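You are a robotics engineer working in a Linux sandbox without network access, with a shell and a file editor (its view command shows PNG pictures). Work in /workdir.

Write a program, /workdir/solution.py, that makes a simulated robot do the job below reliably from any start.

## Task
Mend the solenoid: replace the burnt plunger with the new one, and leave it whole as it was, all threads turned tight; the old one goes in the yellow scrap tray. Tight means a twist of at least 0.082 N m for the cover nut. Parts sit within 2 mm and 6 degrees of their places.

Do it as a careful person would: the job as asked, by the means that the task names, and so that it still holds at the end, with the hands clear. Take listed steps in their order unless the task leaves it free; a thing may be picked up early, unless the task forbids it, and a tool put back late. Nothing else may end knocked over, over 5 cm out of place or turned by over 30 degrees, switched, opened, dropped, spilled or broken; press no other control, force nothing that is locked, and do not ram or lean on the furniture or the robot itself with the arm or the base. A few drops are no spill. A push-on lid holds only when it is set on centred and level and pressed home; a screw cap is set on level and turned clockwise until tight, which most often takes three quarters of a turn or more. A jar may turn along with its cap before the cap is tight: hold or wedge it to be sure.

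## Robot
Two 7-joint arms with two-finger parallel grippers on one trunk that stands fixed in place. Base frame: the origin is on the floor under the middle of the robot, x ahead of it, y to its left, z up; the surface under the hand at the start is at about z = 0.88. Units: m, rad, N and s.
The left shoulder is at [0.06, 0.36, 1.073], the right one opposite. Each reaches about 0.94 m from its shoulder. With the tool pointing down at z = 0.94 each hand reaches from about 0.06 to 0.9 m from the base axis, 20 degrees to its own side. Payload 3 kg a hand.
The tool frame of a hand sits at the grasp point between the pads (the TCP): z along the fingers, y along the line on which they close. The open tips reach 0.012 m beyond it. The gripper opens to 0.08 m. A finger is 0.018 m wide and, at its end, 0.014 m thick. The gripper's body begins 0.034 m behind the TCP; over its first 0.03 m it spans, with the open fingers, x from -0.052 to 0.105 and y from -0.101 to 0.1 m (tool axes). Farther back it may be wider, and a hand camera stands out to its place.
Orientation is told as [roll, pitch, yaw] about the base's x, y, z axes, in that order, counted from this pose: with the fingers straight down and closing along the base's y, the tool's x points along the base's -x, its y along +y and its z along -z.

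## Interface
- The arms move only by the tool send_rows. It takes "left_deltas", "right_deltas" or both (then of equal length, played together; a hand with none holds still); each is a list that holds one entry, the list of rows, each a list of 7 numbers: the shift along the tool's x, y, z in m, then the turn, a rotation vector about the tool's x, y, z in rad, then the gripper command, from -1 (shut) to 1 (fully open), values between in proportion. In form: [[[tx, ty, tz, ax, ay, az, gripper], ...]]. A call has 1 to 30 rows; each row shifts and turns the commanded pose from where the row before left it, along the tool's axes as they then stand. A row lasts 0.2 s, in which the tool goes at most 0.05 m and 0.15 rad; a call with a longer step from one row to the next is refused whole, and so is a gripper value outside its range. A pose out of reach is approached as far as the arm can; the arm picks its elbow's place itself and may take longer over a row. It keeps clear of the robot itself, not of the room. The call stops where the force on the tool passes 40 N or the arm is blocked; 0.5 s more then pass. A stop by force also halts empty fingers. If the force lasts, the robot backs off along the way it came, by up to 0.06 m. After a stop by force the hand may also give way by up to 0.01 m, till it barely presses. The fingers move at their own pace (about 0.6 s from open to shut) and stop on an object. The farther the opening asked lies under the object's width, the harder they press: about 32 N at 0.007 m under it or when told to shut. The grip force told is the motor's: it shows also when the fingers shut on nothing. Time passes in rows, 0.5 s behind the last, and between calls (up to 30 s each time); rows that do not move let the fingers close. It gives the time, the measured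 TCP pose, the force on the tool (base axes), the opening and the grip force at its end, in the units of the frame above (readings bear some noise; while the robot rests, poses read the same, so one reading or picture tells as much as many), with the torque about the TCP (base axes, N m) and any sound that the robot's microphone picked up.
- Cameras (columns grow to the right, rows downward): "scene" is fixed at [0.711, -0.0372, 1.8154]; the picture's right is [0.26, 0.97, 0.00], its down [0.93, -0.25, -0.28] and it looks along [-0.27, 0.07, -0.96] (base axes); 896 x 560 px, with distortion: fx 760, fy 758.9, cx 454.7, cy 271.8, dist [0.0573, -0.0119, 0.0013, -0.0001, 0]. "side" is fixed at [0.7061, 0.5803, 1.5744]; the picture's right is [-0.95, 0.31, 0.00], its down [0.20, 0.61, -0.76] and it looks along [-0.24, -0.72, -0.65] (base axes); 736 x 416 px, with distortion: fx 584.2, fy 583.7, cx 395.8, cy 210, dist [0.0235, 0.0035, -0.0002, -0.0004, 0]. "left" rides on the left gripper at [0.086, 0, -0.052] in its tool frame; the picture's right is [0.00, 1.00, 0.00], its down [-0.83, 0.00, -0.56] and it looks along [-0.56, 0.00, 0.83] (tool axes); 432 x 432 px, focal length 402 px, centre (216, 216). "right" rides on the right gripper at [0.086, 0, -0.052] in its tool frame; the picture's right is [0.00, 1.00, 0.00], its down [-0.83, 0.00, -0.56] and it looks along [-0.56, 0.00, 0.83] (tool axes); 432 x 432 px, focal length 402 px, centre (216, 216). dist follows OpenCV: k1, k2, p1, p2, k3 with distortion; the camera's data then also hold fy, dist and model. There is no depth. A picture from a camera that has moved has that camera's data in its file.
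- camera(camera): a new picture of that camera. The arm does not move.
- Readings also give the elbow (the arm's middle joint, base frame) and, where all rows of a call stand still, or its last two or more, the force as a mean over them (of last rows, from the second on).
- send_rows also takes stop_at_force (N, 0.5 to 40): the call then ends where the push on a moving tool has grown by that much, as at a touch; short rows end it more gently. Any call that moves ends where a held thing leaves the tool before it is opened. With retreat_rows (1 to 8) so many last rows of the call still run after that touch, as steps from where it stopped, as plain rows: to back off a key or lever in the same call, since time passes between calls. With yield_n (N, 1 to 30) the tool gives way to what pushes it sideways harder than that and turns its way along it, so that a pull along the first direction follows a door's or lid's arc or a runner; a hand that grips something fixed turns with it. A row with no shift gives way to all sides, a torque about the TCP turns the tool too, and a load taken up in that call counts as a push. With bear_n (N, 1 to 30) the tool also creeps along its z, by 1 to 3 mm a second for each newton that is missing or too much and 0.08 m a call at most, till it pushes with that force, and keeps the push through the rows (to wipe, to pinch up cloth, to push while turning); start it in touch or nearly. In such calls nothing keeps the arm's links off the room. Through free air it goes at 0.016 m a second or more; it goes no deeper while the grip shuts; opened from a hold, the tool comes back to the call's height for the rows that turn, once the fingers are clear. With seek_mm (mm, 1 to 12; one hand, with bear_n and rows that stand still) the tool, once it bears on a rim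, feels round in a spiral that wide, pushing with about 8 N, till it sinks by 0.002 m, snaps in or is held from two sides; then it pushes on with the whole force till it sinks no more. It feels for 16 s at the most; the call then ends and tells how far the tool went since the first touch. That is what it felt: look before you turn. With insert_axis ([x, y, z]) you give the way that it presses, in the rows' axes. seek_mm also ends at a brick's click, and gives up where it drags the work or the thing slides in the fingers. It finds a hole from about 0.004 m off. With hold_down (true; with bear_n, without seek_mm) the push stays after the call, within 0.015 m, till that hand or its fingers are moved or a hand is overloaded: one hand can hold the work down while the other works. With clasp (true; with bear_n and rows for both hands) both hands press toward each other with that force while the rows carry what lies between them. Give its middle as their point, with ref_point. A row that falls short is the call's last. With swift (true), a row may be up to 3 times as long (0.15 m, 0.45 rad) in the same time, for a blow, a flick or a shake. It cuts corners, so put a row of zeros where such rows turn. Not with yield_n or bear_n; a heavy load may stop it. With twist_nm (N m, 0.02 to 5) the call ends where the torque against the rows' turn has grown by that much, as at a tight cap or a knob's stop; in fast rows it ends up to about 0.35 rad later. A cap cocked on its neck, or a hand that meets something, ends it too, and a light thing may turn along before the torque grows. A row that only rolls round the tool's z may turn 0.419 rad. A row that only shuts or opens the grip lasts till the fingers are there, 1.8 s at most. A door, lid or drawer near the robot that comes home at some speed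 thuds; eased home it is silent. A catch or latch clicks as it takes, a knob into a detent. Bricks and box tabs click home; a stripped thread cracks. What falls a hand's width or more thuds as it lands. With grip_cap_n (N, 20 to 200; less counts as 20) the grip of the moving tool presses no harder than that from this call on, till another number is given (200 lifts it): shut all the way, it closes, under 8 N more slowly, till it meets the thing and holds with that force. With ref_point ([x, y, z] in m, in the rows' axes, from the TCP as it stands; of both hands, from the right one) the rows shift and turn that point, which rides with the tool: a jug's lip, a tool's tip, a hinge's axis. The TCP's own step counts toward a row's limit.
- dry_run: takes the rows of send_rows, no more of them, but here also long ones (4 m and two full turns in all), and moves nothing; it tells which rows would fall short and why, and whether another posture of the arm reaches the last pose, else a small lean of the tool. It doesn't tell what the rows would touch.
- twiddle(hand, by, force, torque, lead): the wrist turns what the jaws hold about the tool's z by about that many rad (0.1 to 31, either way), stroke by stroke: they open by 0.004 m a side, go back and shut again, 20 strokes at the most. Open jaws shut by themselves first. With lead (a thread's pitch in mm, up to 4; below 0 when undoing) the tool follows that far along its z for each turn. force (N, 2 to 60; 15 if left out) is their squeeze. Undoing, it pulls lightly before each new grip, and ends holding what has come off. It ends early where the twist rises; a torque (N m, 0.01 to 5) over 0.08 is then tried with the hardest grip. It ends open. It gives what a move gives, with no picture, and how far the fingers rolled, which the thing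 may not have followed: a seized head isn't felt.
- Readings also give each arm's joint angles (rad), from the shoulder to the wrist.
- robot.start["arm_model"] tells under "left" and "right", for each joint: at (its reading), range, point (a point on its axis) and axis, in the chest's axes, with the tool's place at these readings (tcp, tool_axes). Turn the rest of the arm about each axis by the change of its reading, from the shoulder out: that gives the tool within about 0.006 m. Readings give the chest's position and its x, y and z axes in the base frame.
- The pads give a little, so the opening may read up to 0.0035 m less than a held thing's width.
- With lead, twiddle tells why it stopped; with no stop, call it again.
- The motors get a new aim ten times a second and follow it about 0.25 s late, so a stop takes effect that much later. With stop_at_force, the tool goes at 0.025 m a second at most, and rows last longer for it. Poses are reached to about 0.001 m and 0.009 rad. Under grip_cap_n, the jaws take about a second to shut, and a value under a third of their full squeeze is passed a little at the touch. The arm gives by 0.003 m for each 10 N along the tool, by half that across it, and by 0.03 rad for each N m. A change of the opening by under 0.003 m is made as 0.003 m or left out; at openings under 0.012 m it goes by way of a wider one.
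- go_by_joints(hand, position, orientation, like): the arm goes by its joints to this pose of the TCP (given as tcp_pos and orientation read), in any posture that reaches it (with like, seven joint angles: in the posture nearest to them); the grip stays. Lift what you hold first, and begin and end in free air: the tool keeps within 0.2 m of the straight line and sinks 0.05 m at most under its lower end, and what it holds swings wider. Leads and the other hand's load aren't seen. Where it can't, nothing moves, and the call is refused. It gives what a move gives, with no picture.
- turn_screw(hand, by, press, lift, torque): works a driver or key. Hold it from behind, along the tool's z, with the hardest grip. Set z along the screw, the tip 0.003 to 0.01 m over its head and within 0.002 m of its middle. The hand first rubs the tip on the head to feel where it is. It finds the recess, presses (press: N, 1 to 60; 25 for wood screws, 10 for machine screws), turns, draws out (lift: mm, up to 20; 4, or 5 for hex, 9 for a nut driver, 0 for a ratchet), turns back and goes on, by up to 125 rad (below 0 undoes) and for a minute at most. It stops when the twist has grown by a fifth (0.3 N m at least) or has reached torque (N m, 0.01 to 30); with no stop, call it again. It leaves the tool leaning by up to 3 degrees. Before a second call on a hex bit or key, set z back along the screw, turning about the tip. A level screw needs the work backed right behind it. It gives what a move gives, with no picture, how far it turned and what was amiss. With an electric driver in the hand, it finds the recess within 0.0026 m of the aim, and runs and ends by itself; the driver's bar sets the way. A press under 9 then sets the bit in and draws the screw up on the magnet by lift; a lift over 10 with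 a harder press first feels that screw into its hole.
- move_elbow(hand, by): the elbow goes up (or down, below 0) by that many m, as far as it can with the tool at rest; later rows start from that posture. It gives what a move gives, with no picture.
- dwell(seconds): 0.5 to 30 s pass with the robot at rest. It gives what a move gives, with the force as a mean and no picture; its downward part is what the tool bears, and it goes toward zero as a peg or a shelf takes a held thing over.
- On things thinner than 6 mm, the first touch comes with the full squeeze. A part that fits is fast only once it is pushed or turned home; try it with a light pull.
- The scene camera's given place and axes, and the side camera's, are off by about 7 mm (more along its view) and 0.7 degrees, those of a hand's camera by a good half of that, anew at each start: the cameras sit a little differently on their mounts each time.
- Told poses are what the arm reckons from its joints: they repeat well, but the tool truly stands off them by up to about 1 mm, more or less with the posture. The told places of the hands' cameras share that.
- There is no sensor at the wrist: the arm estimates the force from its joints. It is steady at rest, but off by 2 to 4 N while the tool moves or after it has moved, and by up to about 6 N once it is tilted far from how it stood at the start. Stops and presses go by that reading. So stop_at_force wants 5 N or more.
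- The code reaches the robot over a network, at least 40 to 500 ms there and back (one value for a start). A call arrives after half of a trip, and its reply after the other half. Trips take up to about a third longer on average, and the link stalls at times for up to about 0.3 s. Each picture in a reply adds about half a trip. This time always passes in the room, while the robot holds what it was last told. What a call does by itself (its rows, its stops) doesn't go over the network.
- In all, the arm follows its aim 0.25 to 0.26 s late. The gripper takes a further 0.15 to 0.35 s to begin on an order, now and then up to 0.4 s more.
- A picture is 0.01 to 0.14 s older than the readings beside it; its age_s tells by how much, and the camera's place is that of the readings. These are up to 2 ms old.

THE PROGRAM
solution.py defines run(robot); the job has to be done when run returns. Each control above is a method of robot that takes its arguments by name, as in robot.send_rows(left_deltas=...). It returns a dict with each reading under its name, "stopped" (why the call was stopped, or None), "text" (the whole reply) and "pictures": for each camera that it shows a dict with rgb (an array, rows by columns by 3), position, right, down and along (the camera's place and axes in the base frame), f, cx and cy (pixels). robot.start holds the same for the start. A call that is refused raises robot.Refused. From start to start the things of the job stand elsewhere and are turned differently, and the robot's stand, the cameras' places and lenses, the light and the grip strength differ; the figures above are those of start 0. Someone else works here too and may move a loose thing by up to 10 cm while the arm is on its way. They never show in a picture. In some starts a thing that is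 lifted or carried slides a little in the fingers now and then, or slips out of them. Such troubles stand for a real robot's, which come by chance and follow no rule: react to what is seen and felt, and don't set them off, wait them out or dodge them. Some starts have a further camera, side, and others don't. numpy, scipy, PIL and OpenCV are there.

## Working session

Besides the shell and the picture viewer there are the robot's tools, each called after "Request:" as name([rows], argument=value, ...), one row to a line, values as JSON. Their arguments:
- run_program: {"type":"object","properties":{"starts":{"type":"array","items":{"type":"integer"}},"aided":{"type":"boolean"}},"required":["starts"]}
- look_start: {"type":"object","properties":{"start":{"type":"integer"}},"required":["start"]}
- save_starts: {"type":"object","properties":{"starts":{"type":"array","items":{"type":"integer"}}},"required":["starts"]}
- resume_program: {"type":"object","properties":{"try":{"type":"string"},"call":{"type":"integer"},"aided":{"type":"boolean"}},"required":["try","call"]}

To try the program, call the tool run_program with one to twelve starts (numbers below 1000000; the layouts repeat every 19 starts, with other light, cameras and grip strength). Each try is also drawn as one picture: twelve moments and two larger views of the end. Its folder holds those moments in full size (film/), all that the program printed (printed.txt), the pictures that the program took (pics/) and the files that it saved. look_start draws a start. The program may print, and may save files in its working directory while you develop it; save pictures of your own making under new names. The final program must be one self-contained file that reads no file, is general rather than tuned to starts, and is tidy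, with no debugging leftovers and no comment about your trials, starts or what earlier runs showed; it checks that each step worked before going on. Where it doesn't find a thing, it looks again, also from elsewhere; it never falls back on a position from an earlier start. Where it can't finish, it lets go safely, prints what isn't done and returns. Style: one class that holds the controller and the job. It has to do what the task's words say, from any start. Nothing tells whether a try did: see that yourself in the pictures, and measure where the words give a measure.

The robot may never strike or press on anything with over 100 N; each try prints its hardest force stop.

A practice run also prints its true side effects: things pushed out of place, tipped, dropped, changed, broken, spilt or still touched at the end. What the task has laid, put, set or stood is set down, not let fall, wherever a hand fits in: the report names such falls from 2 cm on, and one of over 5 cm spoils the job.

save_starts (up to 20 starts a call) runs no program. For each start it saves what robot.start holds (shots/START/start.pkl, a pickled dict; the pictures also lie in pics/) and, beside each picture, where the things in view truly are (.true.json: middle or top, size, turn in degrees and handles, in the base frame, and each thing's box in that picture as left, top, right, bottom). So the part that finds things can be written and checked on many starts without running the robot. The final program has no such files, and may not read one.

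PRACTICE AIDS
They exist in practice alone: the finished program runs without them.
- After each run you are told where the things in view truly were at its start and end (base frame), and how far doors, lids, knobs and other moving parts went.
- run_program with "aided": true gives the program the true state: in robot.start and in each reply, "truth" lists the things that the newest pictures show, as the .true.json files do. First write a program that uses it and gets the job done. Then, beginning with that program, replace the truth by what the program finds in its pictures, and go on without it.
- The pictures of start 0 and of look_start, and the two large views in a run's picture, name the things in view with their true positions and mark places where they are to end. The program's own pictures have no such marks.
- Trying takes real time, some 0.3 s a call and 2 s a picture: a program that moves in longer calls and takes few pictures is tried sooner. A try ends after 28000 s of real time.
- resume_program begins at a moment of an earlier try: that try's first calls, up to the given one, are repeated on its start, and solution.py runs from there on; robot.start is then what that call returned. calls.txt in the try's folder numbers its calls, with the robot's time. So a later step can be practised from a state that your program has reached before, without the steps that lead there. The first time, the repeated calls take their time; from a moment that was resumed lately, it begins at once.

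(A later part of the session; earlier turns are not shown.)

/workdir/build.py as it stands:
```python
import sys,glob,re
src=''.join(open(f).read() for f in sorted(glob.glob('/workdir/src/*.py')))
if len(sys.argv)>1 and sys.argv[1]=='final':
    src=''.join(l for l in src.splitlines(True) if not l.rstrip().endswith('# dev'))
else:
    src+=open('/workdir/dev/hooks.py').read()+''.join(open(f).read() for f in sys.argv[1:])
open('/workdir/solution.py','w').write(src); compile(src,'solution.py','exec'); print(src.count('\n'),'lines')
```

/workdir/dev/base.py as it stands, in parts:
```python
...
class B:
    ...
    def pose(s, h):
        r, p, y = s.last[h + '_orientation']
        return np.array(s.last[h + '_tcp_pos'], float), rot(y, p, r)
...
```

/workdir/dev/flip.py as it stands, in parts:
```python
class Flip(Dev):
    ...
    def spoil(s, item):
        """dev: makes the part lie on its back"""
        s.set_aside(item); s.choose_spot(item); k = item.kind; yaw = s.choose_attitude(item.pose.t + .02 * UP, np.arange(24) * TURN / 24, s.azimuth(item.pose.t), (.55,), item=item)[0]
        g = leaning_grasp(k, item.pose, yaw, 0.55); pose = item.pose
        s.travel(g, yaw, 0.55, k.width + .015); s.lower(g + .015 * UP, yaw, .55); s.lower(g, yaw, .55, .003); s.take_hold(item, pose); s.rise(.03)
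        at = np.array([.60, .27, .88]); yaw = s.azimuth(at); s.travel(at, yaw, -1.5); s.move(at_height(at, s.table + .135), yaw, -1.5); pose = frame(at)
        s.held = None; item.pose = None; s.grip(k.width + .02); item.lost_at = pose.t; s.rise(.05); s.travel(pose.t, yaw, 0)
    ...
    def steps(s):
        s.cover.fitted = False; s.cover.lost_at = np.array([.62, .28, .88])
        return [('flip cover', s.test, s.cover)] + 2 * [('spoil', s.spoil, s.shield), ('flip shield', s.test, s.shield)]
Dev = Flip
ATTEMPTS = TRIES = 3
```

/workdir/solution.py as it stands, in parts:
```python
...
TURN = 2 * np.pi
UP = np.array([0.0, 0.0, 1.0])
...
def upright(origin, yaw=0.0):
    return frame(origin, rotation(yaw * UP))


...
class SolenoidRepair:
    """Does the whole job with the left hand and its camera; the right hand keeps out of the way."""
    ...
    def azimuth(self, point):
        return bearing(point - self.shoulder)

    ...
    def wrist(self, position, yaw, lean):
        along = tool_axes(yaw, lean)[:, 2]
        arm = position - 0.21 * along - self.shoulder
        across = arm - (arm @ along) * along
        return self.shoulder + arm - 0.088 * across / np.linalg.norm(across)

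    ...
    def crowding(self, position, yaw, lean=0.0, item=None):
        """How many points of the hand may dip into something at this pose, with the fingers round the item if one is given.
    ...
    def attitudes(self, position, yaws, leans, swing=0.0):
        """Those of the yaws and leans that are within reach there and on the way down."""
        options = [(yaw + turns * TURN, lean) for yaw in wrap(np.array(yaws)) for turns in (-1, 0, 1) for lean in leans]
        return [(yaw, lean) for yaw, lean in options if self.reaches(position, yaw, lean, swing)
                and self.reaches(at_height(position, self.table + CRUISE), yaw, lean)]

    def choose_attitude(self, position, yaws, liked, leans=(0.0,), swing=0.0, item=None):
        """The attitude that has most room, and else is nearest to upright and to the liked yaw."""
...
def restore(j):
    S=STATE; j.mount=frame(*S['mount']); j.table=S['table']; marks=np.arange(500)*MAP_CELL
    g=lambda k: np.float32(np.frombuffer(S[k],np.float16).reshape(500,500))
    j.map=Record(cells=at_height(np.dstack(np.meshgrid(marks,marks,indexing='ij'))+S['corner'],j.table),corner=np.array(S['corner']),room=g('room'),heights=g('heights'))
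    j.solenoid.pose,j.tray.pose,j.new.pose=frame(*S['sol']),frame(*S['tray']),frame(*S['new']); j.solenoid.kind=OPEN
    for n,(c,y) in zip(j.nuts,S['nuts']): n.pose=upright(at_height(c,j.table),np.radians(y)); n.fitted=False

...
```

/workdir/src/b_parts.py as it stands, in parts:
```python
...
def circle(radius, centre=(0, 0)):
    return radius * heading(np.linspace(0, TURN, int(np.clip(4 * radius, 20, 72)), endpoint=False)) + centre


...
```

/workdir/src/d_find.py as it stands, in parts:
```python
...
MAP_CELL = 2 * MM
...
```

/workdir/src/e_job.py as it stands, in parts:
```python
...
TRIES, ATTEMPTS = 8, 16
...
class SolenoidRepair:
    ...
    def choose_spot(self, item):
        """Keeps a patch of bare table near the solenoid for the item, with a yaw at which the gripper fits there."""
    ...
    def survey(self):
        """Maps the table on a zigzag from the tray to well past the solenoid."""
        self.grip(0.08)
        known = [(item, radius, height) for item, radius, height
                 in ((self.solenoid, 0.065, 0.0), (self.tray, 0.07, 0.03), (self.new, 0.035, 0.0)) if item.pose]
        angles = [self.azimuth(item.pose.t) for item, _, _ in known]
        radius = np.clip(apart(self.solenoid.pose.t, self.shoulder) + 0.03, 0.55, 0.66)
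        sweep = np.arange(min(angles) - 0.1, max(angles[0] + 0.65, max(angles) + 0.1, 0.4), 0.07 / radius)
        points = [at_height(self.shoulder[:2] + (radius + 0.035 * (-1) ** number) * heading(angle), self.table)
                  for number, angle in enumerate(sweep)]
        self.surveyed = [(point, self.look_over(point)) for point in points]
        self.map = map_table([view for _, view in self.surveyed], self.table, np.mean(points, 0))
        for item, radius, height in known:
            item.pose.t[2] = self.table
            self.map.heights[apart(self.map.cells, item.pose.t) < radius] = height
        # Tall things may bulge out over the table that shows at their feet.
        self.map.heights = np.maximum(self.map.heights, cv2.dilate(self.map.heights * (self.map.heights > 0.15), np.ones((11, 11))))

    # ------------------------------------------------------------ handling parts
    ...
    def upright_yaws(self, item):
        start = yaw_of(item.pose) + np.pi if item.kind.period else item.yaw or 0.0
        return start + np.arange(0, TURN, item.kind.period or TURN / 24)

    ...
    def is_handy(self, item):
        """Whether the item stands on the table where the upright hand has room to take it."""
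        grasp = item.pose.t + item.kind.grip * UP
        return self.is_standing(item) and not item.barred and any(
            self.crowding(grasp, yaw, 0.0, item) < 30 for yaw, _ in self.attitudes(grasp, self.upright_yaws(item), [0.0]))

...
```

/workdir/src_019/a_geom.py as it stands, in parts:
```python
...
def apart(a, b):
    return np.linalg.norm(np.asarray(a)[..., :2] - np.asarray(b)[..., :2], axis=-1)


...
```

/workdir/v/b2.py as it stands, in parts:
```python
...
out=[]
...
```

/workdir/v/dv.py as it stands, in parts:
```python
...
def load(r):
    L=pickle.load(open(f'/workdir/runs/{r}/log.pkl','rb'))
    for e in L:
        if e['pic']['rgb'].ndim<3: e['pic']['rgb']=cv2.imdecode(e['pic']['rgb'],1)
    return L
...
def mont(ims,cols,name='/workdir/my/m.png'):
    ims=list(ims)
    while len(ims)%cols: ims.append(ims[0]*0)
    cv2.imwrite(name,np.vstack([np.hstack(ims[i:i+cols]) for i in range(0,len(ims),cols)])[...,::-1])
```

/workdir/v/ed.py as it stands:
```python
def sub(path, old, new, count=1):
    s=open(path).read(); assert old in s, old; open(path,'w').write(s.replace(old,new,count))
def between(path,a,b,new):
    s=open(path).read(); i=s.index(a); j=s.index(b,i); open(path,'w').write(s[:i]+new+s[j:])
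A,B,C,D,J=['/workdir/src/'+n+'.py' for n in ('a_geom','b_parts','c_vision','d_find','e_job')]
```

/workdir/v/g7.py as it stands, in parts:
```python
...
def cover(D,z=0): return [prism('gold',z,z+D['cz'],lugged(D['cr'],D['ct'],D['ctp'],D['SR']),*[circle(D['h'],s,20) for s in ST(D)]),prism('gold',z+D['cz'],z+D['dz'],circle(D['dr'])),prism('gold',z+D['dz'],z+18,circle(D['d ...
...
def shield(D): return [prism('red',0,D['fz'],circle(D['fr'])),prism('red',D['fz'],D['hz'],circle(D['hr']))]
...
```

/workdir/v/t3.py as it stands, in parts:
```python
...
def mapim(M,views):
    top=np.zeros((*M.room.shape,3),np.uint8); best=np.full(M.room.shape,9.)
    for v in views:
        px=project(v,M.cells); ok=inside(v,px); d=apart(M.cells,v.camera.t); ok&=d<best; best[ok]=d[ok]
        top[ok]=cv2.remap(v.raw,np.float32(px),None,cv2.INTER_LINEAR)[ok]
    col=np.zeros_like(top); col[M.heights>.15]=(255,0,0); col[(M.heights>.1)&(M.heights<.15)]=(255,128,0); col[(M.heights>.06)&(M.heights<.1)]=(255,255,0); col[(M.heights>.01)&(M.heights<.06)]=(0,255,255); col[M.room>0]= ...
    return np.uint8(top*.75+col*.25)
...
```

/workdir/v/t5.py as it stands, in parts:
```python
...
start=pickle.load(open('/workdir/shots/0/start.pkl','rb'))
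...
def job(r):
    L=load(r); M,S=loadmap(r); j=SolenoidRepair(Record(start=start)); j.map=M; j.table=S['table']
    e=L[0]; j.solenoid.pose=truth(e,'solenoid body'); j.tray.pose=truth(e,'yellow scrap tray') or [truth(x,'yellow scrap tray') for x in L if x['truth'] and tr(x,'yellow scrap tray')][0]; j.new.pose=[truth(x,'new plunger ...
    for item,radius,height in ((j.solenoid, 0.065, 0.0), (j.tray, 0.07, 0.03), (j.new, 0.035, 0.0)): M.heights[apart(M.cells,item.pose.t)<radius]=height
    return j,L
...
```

```bash
cd /workdir; ls runs/024_start5/film; python - <<'EOF'
exec(open('/workdir/v/dv.py').read())
L=load('024_start5')
for e in L[-2:]: print(e['call'], e['read']['left_tcp_pos'], e['read']['left_orientation'], e['read']['left_joint angles'])
EOF
```

```text
00_542s.png
01_574s.png
02_574s.png
03_607s.png
04_607s.png
05_639s.png
06_639s.png
07_673s.png
08_673s.png
09_711s.png
10_711s.png
11_743s.png
81 [0.6527, 0.1247, 1.0048] [-0.004, -0.004, -0.497] [-0.08, 0.37, 0.511, 1.799, -0.204, 1.023, 0.01]
92 [0.6833, 0.312, 0.9579] [0.002, 0.002, -0.073] [-0.276, 0.377, 0.382, 1.894, -0.178, 0.906, 0.12]
```

View /workdir/runs/024_start5/film.png

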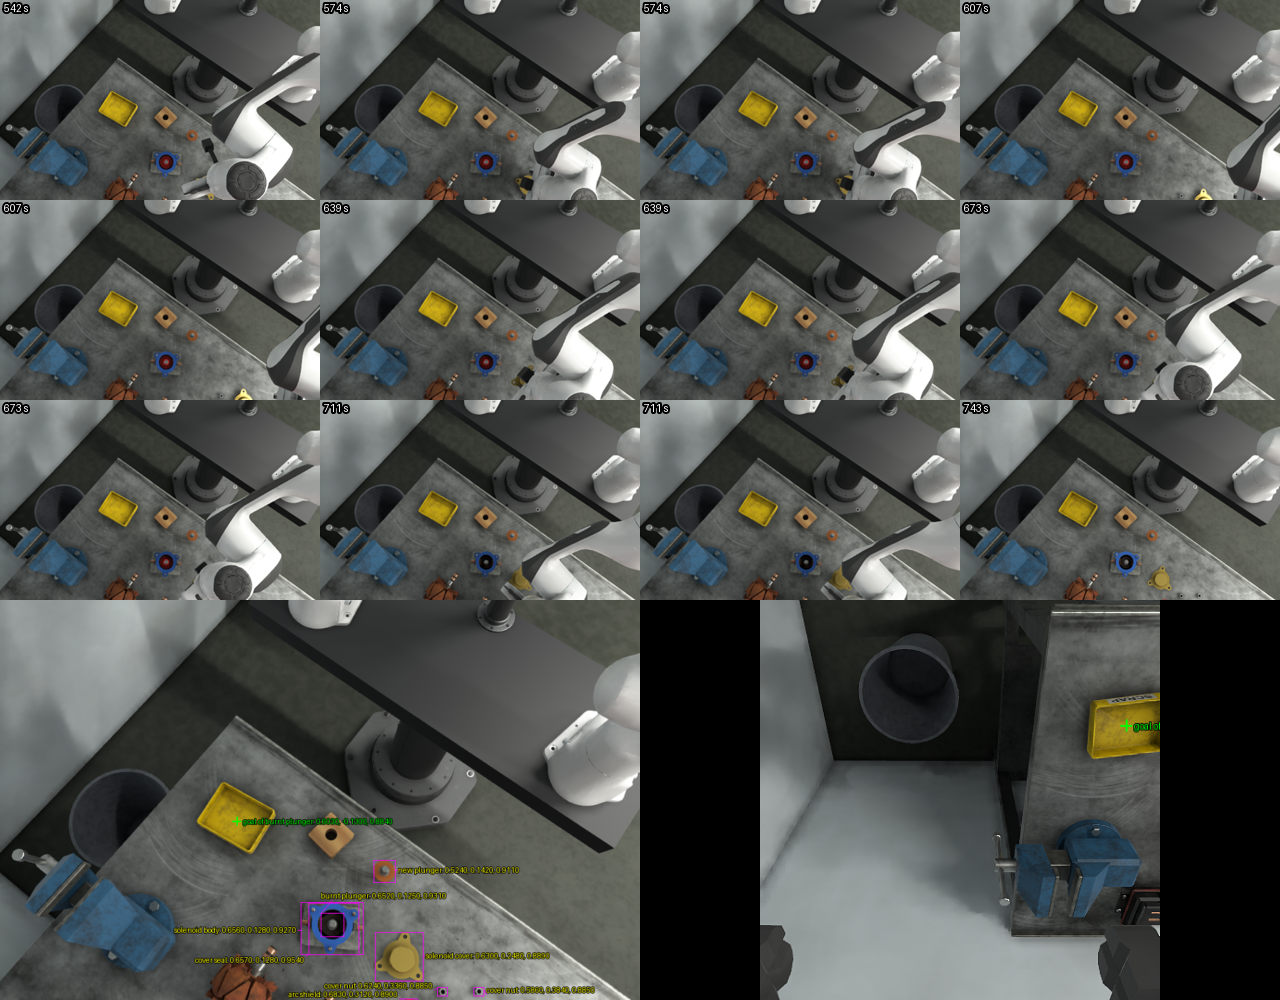

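```bash
cd /workdir; cat v/t5.py | head -30; cat > /tmp/c1.py <<'EOF'
import pickle,glob
src=open('/workdir/solution.py').read(); exec(src)
st=pickle.load(open(glob.glob('/workdir/shots/5/start.pkl')[0],'rb'))
class R: start=st; Refused=Exception
j=SolenoidRepair(R); restore(j)
j.cover.pose=upright([.63,.248,.88],0); j.cover.fitted=False; j.shield.pose=upright([.683,.312,.88],0)
p=j.shield.pose.t+.02*UP
for yaw,lean in j.attitudes(p,np.arange(24)*TURN/24,(.55,)): print(round(yaw,2),j.crowding(p,yaw,lean,j.shield),j.crowding(p+.07*UP,yaw,lean,j.shield), np.round(j.wrist(p,yaw,lean),3))
print(j.choose_attitude(p,np.arange(24)*TURN/24,j.azimuth(p),(.55,),item=j.shield))
EOF
python /tmp/c1.py
```

```text
import sys,time,pickle; sys.path.insert(0,'/workdir'); sys.path.insert(0,'/workdir/v')
exec(open('/workdir/v/t3.py').read().split("if __name__")[0])
exec(open('/workdir/src/e_job.py').read())
start=pickle.load(open('/workdir/shots/0/start.pkl','rb'))
SolenoidRepair.trace=lambda s,*a: print('   ',*a)
def job(r):
    L=load(r); M,S=loadmap(r); j=SolenoidRepair(Record(start=start)); j.map=M; j.table=S['table']
    e=L[0]; j.solenoid.pose=truth(e,'solenoid body'); j.tray.pose=truth(e,'yellow scrap tray') or [truth(x,'yellow scrap tray') for x in L if x['truth'] and tr(x,'yellow scrap tray')][0]; j.new.pose=[truth(x,'new plunger') for x in L if x['truth'] and tr(x,'new plunger')][0]
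    for item,radius,height in ((j.solenoid, 0.065, 0.0), (j.tray, 0.07, 0.03), (j.new, 0.035, 0.0)): M.heights[apart(M.cells,item.pose.t)<radius]=height
    return j,L
if __name__=='__main__':
    ims=[]
    for r in sys.argv[2:]:
        j,L=job(r); M=j.map; t=time.time()
        try:
            for item in (j.cover,j.shield,*j.nuts): j.choose_spot(item)
        except Failure as f: print(f)
        print(r,round(time.time()-t,1),j.is_handy(j.new))
        im=mapim(M,[V(e) for e in L if e['tag']=='find the parts' and e['cam']=='left' and e['read']['left_finger_gap']>.07]).copy()
        for it in (j.cover,j.shield,*j.nuts):
            if it.spot: p=((it.spot.t[:2]-M.corner)/MAP_CELL)[::-1]; cv2.circle(im,tuple(np.int32(p)),int(it.kind.radius/MAP_CELL),(255,0,255),1)
        ims.append(im[60:400,40:480].copy())
    mont(ims,int(sys.argv[1]))
0.0 108 56 [0.72 0.32 1.12]
0.26 94 57 [0.71 0.35 1.12]
0.52 101 72 [0.7  0.38 1.12]
0.79 105 82 [0.68 0.4  1.11]
1.05 101 87 [0.65 0.41 1.1 ]
1.31 98 93 [0.62 0.42 1.09]
1.57 86 85 [0.59 0.42 1.08]
-3.4 182 2 [0.5  0.34 1.03]
-3.14 210 0 [0.5  0.32 1.03]
-2.88 220 0 [0.5  0.3  1.04]
-2.62 242 2 [0.51 0.28 1.05]
-2.36 211 1 [0.53 0.26 1.06]
-2.09 205 5 [0.55 0.24 1.07]
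-1.83 228 27 [0.57 0.23 1.08]
-1.57 276 55 [0.6  0.22 1.09]
-1.31 297 78 [0.63 0.21 1.1 ]
-1.05 283 98 [0.65 0.22 1.11]
-0.79 178 94 [0.68 0.24 1.11]
-0.52 120 85 [0.7  0.26 1.12]
-0.26 120 74 [0.71 0.29 1.12]
(np.float64(1.5707963267948966), 0.55)
```

```bash
cd /workdir; cat > /tmp/e1.py <<'EOF'
exec(open('v/ed.py').read())
F='/workdir/dev/flip.py'
sub(F, "at = np.array([.60, .27, .88])", "at = np.array([.56, .48, .88])")
sub(F, "s.cover.fitted = False; s.cover.lost_at = np.array([.62, .28, .88])", "s.cover.fitted = False; s.cover.pose = upright([.624, .276, .88]); s.shield.spot = Record(t=np.array([.57, .48, .88]), yaw=.2)")
sub(F, "[('flip cover', s.test, s.cover)] + 2 *", "3 *")
sub(F, "ATTEMPTS = TRIES = 3", "ATTEMPTS = TRIES = 5")
EOF
python /tmp/e1.py; python build.py dev/state.py dev/flip.py; python v/lint.py | cut -c1-200
```

```text
1742 lines
undefined set()
no attr set()
unused ['__getattr__']
long lines 25
```

Request:
resume_program(try="019_start5", call=219, aided=true)

```text
start 5: the program ran to its end; ended at 837 s after 162 calls; force stops 0; side effects: none; picture: runs/025_start5/film.png
truly, at the start (base frame, m): solenoid body middle [0.655, 0.128, 0.927], turned -63.0 degrees; new plunger middle [0.524, 0.142, 0.911], turned 175.0 degrees; cover seal middle [0.656, 0.129, 0.954], turned -63.0 degrees; solenoid cover middle [0.657, 0.129, 0.966], turned -63.0 degrees; cover nut middle [0.685, 0.143, 0.965], turned -63.0 degrees; cover nut middle [0.618, 0.147, 0.965], turned -63.0 degrees; cover nut middle [0.648, 0.087, 0.965], turned -63.0 degrees; yellow scrap tray top [0.603, -0.13, 0.884], turned -83.0 degrees; vice jaw middle [0.86, -0.228, 0.958], slid to 0.03 (shut 0.0, open 0.09); yellow scrap tray middle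 [0.603, -0.13, 0.894], turned -83.0 degrees; shaft nut middle [0.815, 0.33, 1.026], turned -70.0 degrees; ribbed pulley middle [0.815, 0.33, 1.017], turned -70.0 degrees; vice handle middle [0.86, -0.316, 0.942], turned to 2160.0 degrees (shut 0.0, open 6480.0); pulley-up alternator middle [0.815, 0.33, 0.956], turned -70.0 degrees; regulator screw middle [0.801, 0.526, 1.009], turned -90.0 degrees; fitted regulator middle [0.791, 0.55, 1.022], turned -90.0 degrees
truly, at the end (base frame, m): solenoid body middle [0.656, 0.128, 0.927], turned -58.0 degrees; new plunger middle [0.524, 0.142, 0.911], turned 175.0 degrees; arc shield middle [0.66, 0.493, 0.89], turned -151.0 degrees; cover seal middle [0.658, 0.128, 0.954], turned -59.0 degrees; solenoid cover middle [0.624, 0.276, 0.889], turned 16.0 degrees; cover nut middle [0.624, 0.336, 0.885], turned -152.0 degrees; cover nut middle [0.66, 0.384, 0.885], turned 94.0 degrees; cover nut middle [0.588, 0.384, 0.885], turned 153.0 degrees; burnt plunger middle [0.652, 0.125, 0.931], turned -58.0 degrees; yellow scrap tray top [0.603, -0.13, 0.884], turned -83.0 degrees
truly, parts that move: vice jaw slides from 0 (shut) to 90 (open) mm: 30 at the start, 30 to 30 on the way, 30 at the end; vice handle turns from 0 (shut) to 6480 (open) degrees: 2160 at the start, 2160 to 2160 on the way, 2160 at the end; upper right drawer slides from 0 (shut) to 320 (open) mm: 0 at the start, 0 to 0 on the way, 0 at the end; upper middle drawer slides from 0 (shut) to 320 (open) mm: 0 at the start, 0 to 0 on the way, 0 at the end
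The solenoid is mended.
```

```bash
cd /workdir; cut -c1-200 runs/025_start5/trace.txt | sed 's/np.float64//g'
```

```text
 543 c0 p-1 STEP spoil
 547 c3 p0 see solenoid 0.973 [ 0.52 -0.92  0.07]
 550 c6 p1 see solenoid 0.9543 [-0.72 -0.09 -0.58]
 553 c8 p1 take out arc shield 1.6141
 570 c14 p1 set down arc shield [ 0.66  0.33 -0.61] True 0.0
 572 c17 p2 see arc shield 0.9865 [ 1.35  0.3  -0.79]
 593 c25 p2 SHORT [ 0.59  0.53 -0.78] [ 0.01 -0.15 -0.  ]
 599 c29 p2 STEP flip shield
 599 c29 p2 SEARCH arc shield
 610 c38 p6 examine [0.59 0.49 0.88] [590.41 486.46 889.55] 0.0338 0.9256 True
 610 c38 p6 FOUND arc shield 0.0
 615 c41 p7 see arc shield 1.0 [-0.29  0.22 -0.63]
 620 c43 p8 see arc shield 1.0 [ 0.06 -0.1   0.25]
 624 c47 p9 held arc shield by far view [-0.33  0.   22.08] close [-0.05  0.11 21.4 ] 1.0 0.0179
 625 c48 p9 FETCHED
 636 c52 p9 set down arc shield [ 0.02 -0.34 -0.1 ] True 0.0
 639 c55 p10 see arc shield 1.0 [ 0.54  0.03 -0.45]
 639 c55 p10 STEP spoil
 658 c63 p10 SHORT [ 0.39 -0.62 -1.22] [ 0.   -0.16  0.  ]
 664 c67 p10 STEP flip shield
 664 c67 p10 SEARCH arc shield
 674 c76 p14 examine [0.59 0.5  0.88] [595.39 503.55 890.59] 0.0398 0.9139 True
 674 c76 p14 FOUND arc shield 0.0
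 680 c79 p15 see arc shield 1.0 [ 0.39  0.27 -0.44]
 685 c81 p16 see arc shield 1.0 [-0.51  0.39 -0.21]
 689 c85 p17 held arc shield by far view [ 1.    0.   22.85] close [ 1.15  0.05 22.39] 1.0 0.0177
 691 c86 p17 FETCHED
 702 c90 p17 set down arc shield [-0.49  0.07  0.01] True 0.0
 704 c93 p18 see arc shield 1.0 [-0.16  0.51 -0.11]
 704 c93 p18 STEP spoil
 723 c101 p18 SHORT [ 0.38 -1.14 -0.31] [ 0.01 -0.16  0.  ]
 729 c105 p18 STEP flip shield
 729 c105 p18 SEARCH arc shield
 740 c115 p22 examine [0.69 0.51 0.88] [683.79 512.14 893.39] 2.1546 0.9138 True
 740 c115 p22 FOUND arc shield 2.1546
 740 c115 p22 ANYHOW arc shield 0.0045 -0.45 crowding 0 cost 3.1101 {'slant': (1.704575980671855), 'skew': (3.139343837934786e-17), 'stands': np.True_, 'lean': (0.7500000
 772 c124 p22 set down arc shield [-2.2  -7.16 16.48] True 0.75
 775 c125 p22 drawn [-0.3, 4.1, 8.7]
 778 c128 p23 SEARCH arc shield
 797 c142 p27 examine [0.64 0.46 0.88] [646.48 461.09 889.59] 0.0277 0.9238 True
 806 c145 p28 see arc shield 1.0 [-0.53 -0.89 -0.76]
 811 c147 p29 see arc shield 1.0 [-0.03  0.52  0.27]
 815 c151 p30 held arc shield by far view [-0.61  0.   22.89] close [-0.26 -0.37 22.5 ] 1.0 0.0177
 816 c152 p30 FETCHED
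 827 c156 p30 set down arc shield [ 0.36  0.74 -0.5 ] True 0.0
 830 c159 p31 see arc shield 1.0 [ 0.41  0.36 -0.79]
```

```bash
cd /workdir
ls -d runs/01[789]_* | tr '\n' ' '; cat > /tmp/c2.py <<'EOF'
import sys; sys.argv=['x']; __name__='m'
exec(open('/workdir/v/t5.py').read())
import glob,os
seen={}
for d in sorted(glob.glob('/workdir/runs/01[6789]_*')):
    r=os.path.basename(d)
    try: j,L=job(r)
    except Exception as e: print(r,'skip',type(e)); continue
    M=j.map; out=[]
    for dil in (0,1):
        if dil: M.heights=np.maximum(M.heights, cv2.dilate(M.heights*(M.heights>.15),np.ones((11,11))))
        for i in j.parts: i.spot=None
        try:
            for item in (j.cover,j.shield,*j.nuts): j.choose_spot(item)
            risk=[int(j.crowding(i.spot.t+i.kind.grip*UP,i.spot.yaw,0.,i)) for i in (j.cover,j.shield,*j.nuts)]
            far=max(apart(i.spot.t,j.solenoid.pose.t) for i in (j.cover,j.shield,*j.nuts))
            out.append((max(risk),round(far,2),bool(j.is_handy(j.new))))
        except Failure as f: out.append(str(f))
    print(r,out)
EOF
python /tmp/c2.py 2>&1 | sed 's/np.float64//g'
```

```text
runs/017_start0 runs/017_start13 runs/017_start5 runs/017_start8 runs/018_start10 runs/018_start16 runs/018_start17 runs/018_start18 runs/018_start2 runs/018_start3 runs/018_start4 runs/018_start5 runs/018_start6 runs/018_start7 runs/018_start8 runs/018_start9 runs/019_start0 runs/019_start1 runs/019_start11 runs/019_start12 runs/019_start13 runs/019_start14 runs/019_start15 runs/019_start3 runs/019_start5 runs/019_start8 016_start0 [(0, (0.26), True), (0, (0.26), True)]
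016_start1 [(0, (0.22), True), (0, (0.22), True)]
016_start13 [(0, (0.19), False), (0, (0.19), False)]
017_start0 [(0, (0.26), True), (0, (0.26), True)]
017_start13 [(0, (0.19), False), (0, (0.19), False)]
017_start5 [(0, (0.25), True), (0, (0.25), True)]
017_start8 [(0, (0.2), False), (0, (0.2), False)]
018_start10 [(0, (0.2), True), (0, (0.2), True)]
018_start16 [(0, (0.38), True), (0, (0.25), True)]
018_start17 [(0, (0.25), True), (0, (0.27), True)]
018_start18 [(0, (0.2), True), (0, (0.2), True)]
018_start2 [(0, (0.22), True), (0, (0.22), True)]
018_start3 [(25, (0.25), True), (28, (0.25), True)]
018_start4 [(0, (0.26), True), (0, (0.26), True)]
018_start5 [(0, (0.27), True), (0, (0.28), True)]
018_start6 [(0, (0.28), True), (0, (0.29), True)]
018_start7 [(0, (0.25), True), (0, (0.27), True)]
018_start8 [(0, (0.2), False), (0, (0.2), False)]
018_start9 [(0, (0.21), True), (0, (0.21), True)]
019_start0 [(0, (0.2), True), (0, (0.24), True)]
019_start1 [(0, (0.21), True), (0, (0.21), True)]
019_start11 [(0, (0.22), True), (0, (0.22), False)]
019_start12 [(0, (0.21), True), (0, (0.21), False)]
019_start13 [(0, (0.16), False), (0, (0.18), False)]
019_start14 [(0, (0.2), True), (0, (0.24), True)]
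019_start15 [(0, (0.28), True), (0, (0.29), True)]
019_start3 [(0, (0.33), True), (0, (0.34), True)]
019_start5 [(0, (0.27), True), (0, (0.28), True)]
019_start8 [(0, (0.2), False), (0, (0.2), False)]
```

```bash
cd /workdir; cat > /tmp/c2.py <<'EOF'
import sys; sys.argv=['x']; __name__='m'
exec(open('/workdir/v/t5.py').read())
ims=[]
for r in ('019_start11','019_start12','019_start8','019_start13'):
    j,L=job(r); M=j.map; it=j.new; g=it.pose.t+it.kind.grip*UP
    for dil in (0,1):
        if dil: M.heights=np.maximum(M.heights, cv2.dilate(M.heights*(M.heights>.15),np.ones((11,11))))
        print(r,np.round(it.pose.t,3),sorted(int(j.crowding(g,y,0.,it)) for y,_ in j.attitudes(g,j.upright_yaws(it),[0.]))[:5])
    im=mapim(M,[V(e) for e in L if e['tag']=='find the parts' and e['cam']=='left' and e['read']['left_finger_gap']>.07]).copy()
    p=((it.pose.t[:2]-M.corner)/MAP_CELL)[::-1]; cv2.circle(im,tuple(np.int32(p)),9,(255,0,255),1)
    h=cv2.cvtColor(np.uint8(np.clip(M.heights/.16,0,1)*255),cv2.COLOR_GRAY2BGR); cv2.circle(h,tuple(np.int32(p)),9,(255,0,255),1)
    ims+= [im[60:400,40:480].copy(),h[60:400,40:480].copy()]
mont(ims,4)
EOF
python /tmp/c2.py 2>&1 | sed 's/np.float64//g'
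```

```text
019_start11 [0.62 0.08 0.88] [12, 17, 20, 21, 26]
019_start11 [0.62 0.08 0.88] [34, 39, 49, 52, 65]
019_start12 [0.56 0.17 0.88] [18, 18, 37, 56, 75]
019_start12 [0.56 0.17 0.88] [39, 43, 62, 75, 98]
019_start8 [0.69 0.02 0.88] [89, 99, 115, 120, 131]
019_start8 [0.69 0.02 0.88] [105, 113, 117, 133, 134]
019_start13 [ 0.77 -0.11  0.88] []
019_start13 [ 0.77 -0.11  0.88] []
```

View /workdir/my/m.png

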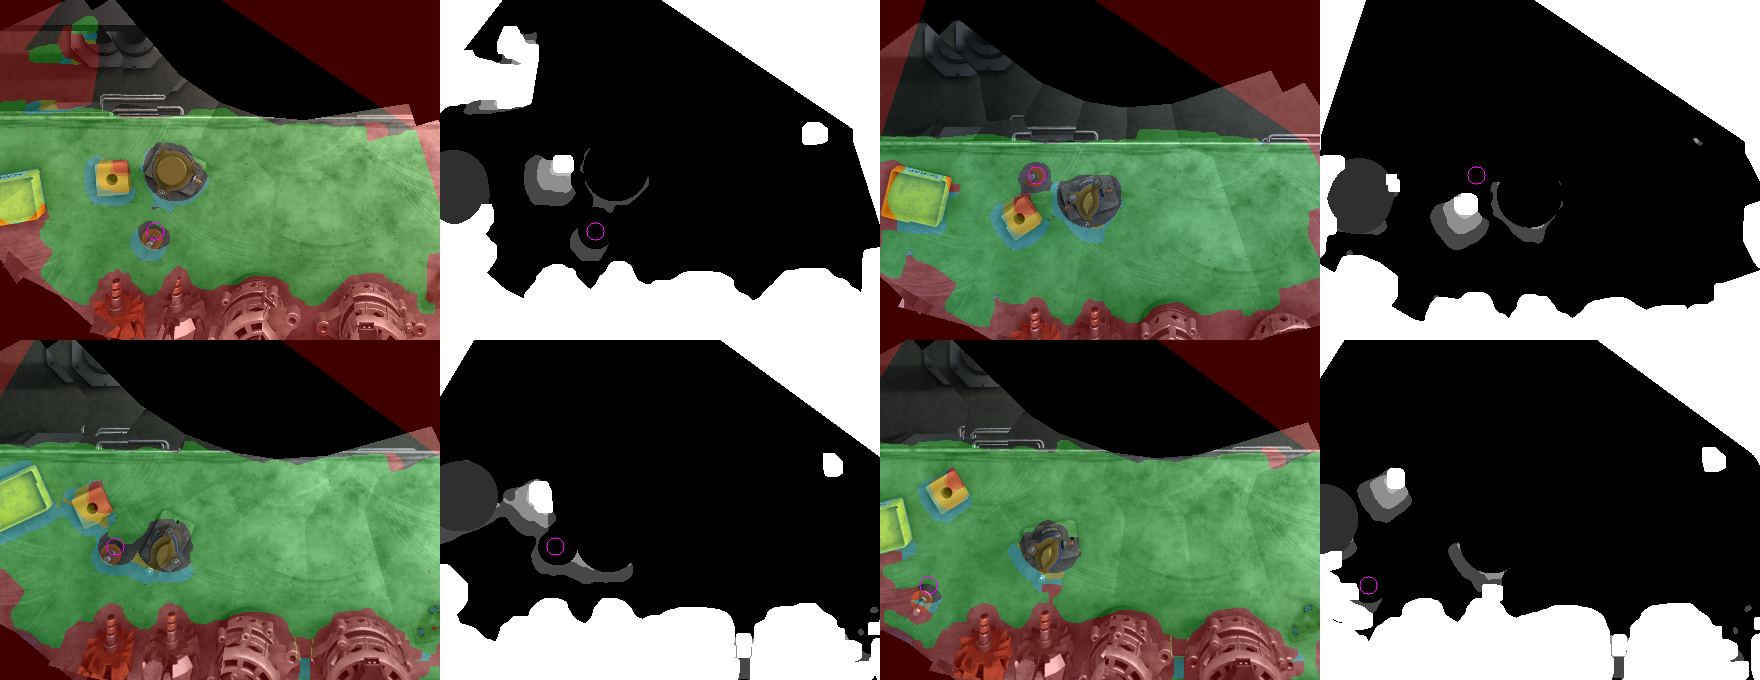

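```bash
cd /workdir; cat > /tmp/e1.py <<'EOF'
exec(open('v/ed.py').read())
sub(J, '''        # Tall things may bulge out over the table that shows at their feet.
        self.map.heights = np.maximum(self.map.heights, cv2.dilate(self.map.heights * (self.map.heights > 0.15), np.ones((11, 11))))
''', '''        # Big things may bulge out over the table that shows at their feet.
        cores = cv2.erode(self.map.heights * (self.map.heights > 0.15), np.ones((21, 21)))
        self.map.heights = np.maximum(self.map.heights, cv2.dilate(cores, np.ones((31, 31))))
''')
EOF
python /tmp/e1.py; cat > /tmp/c2.py <<'EOF'
import sys; sys.argv=['x']; __name__='m'
exec(open('/workdir/v/t5.py').read())
for r in ('019_start11','019_start12','019_start8','018_start3','019_start15'):
    j,L=job(r); M=j.map; it=j.new; g=it.pose.t+it.kind.grip*UP
    for dil in (0,1):
        if dil: M.heights=np.maximum(M.heights, cv2.dilate(cv2.erode(M.heights*(M.heights>.15),np.ones((21,21))),np.ones((31,31))))
        print(r,np.round(it.pose.t,3),sorted(int(j.crowding(g,y,0.,it)) for y,_ in j.attitudes(g,j.upright_yaws(it),[0.]))[:5])
EOF
python /tmp/c2.py; python build.py; python v/lint.py
```

```text
019_start11 [0.62 0.08 0.88] [12, 17, 20, 21, 26]
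019_start11 [0.62 0.08 0.88] [27, 32, 40, 42, 44]
019_start12 [0.56 0.17 0.88] [18, 18, 37, 56, 75]
019_start12 [0.56 0.17 0.88] [18, 18, 37, 56, 75]
019_start8 [0.69 0.02 0.88] [89, 99, 115, 120, 131]
019_start8 [0.69 0.02 0.88] [91, 101, 115, 120, 131]
018_start3 [ 0.51 -0.02  0.88] [0, 1, 2, 3, 4]
018_start3 [ 0.51 -0.02  0.88] [1, 2, 2, 4, 6]
019_start15 [0.55 0.14 0.88] [0, 0, 0, 0, 10]
019_start15 [0.55 0.14 0.88] [0, 0, 0, 0, 10]
1715 lines
undefined set()
no attr set()
unused ['__getattr__']
long lines 18
```

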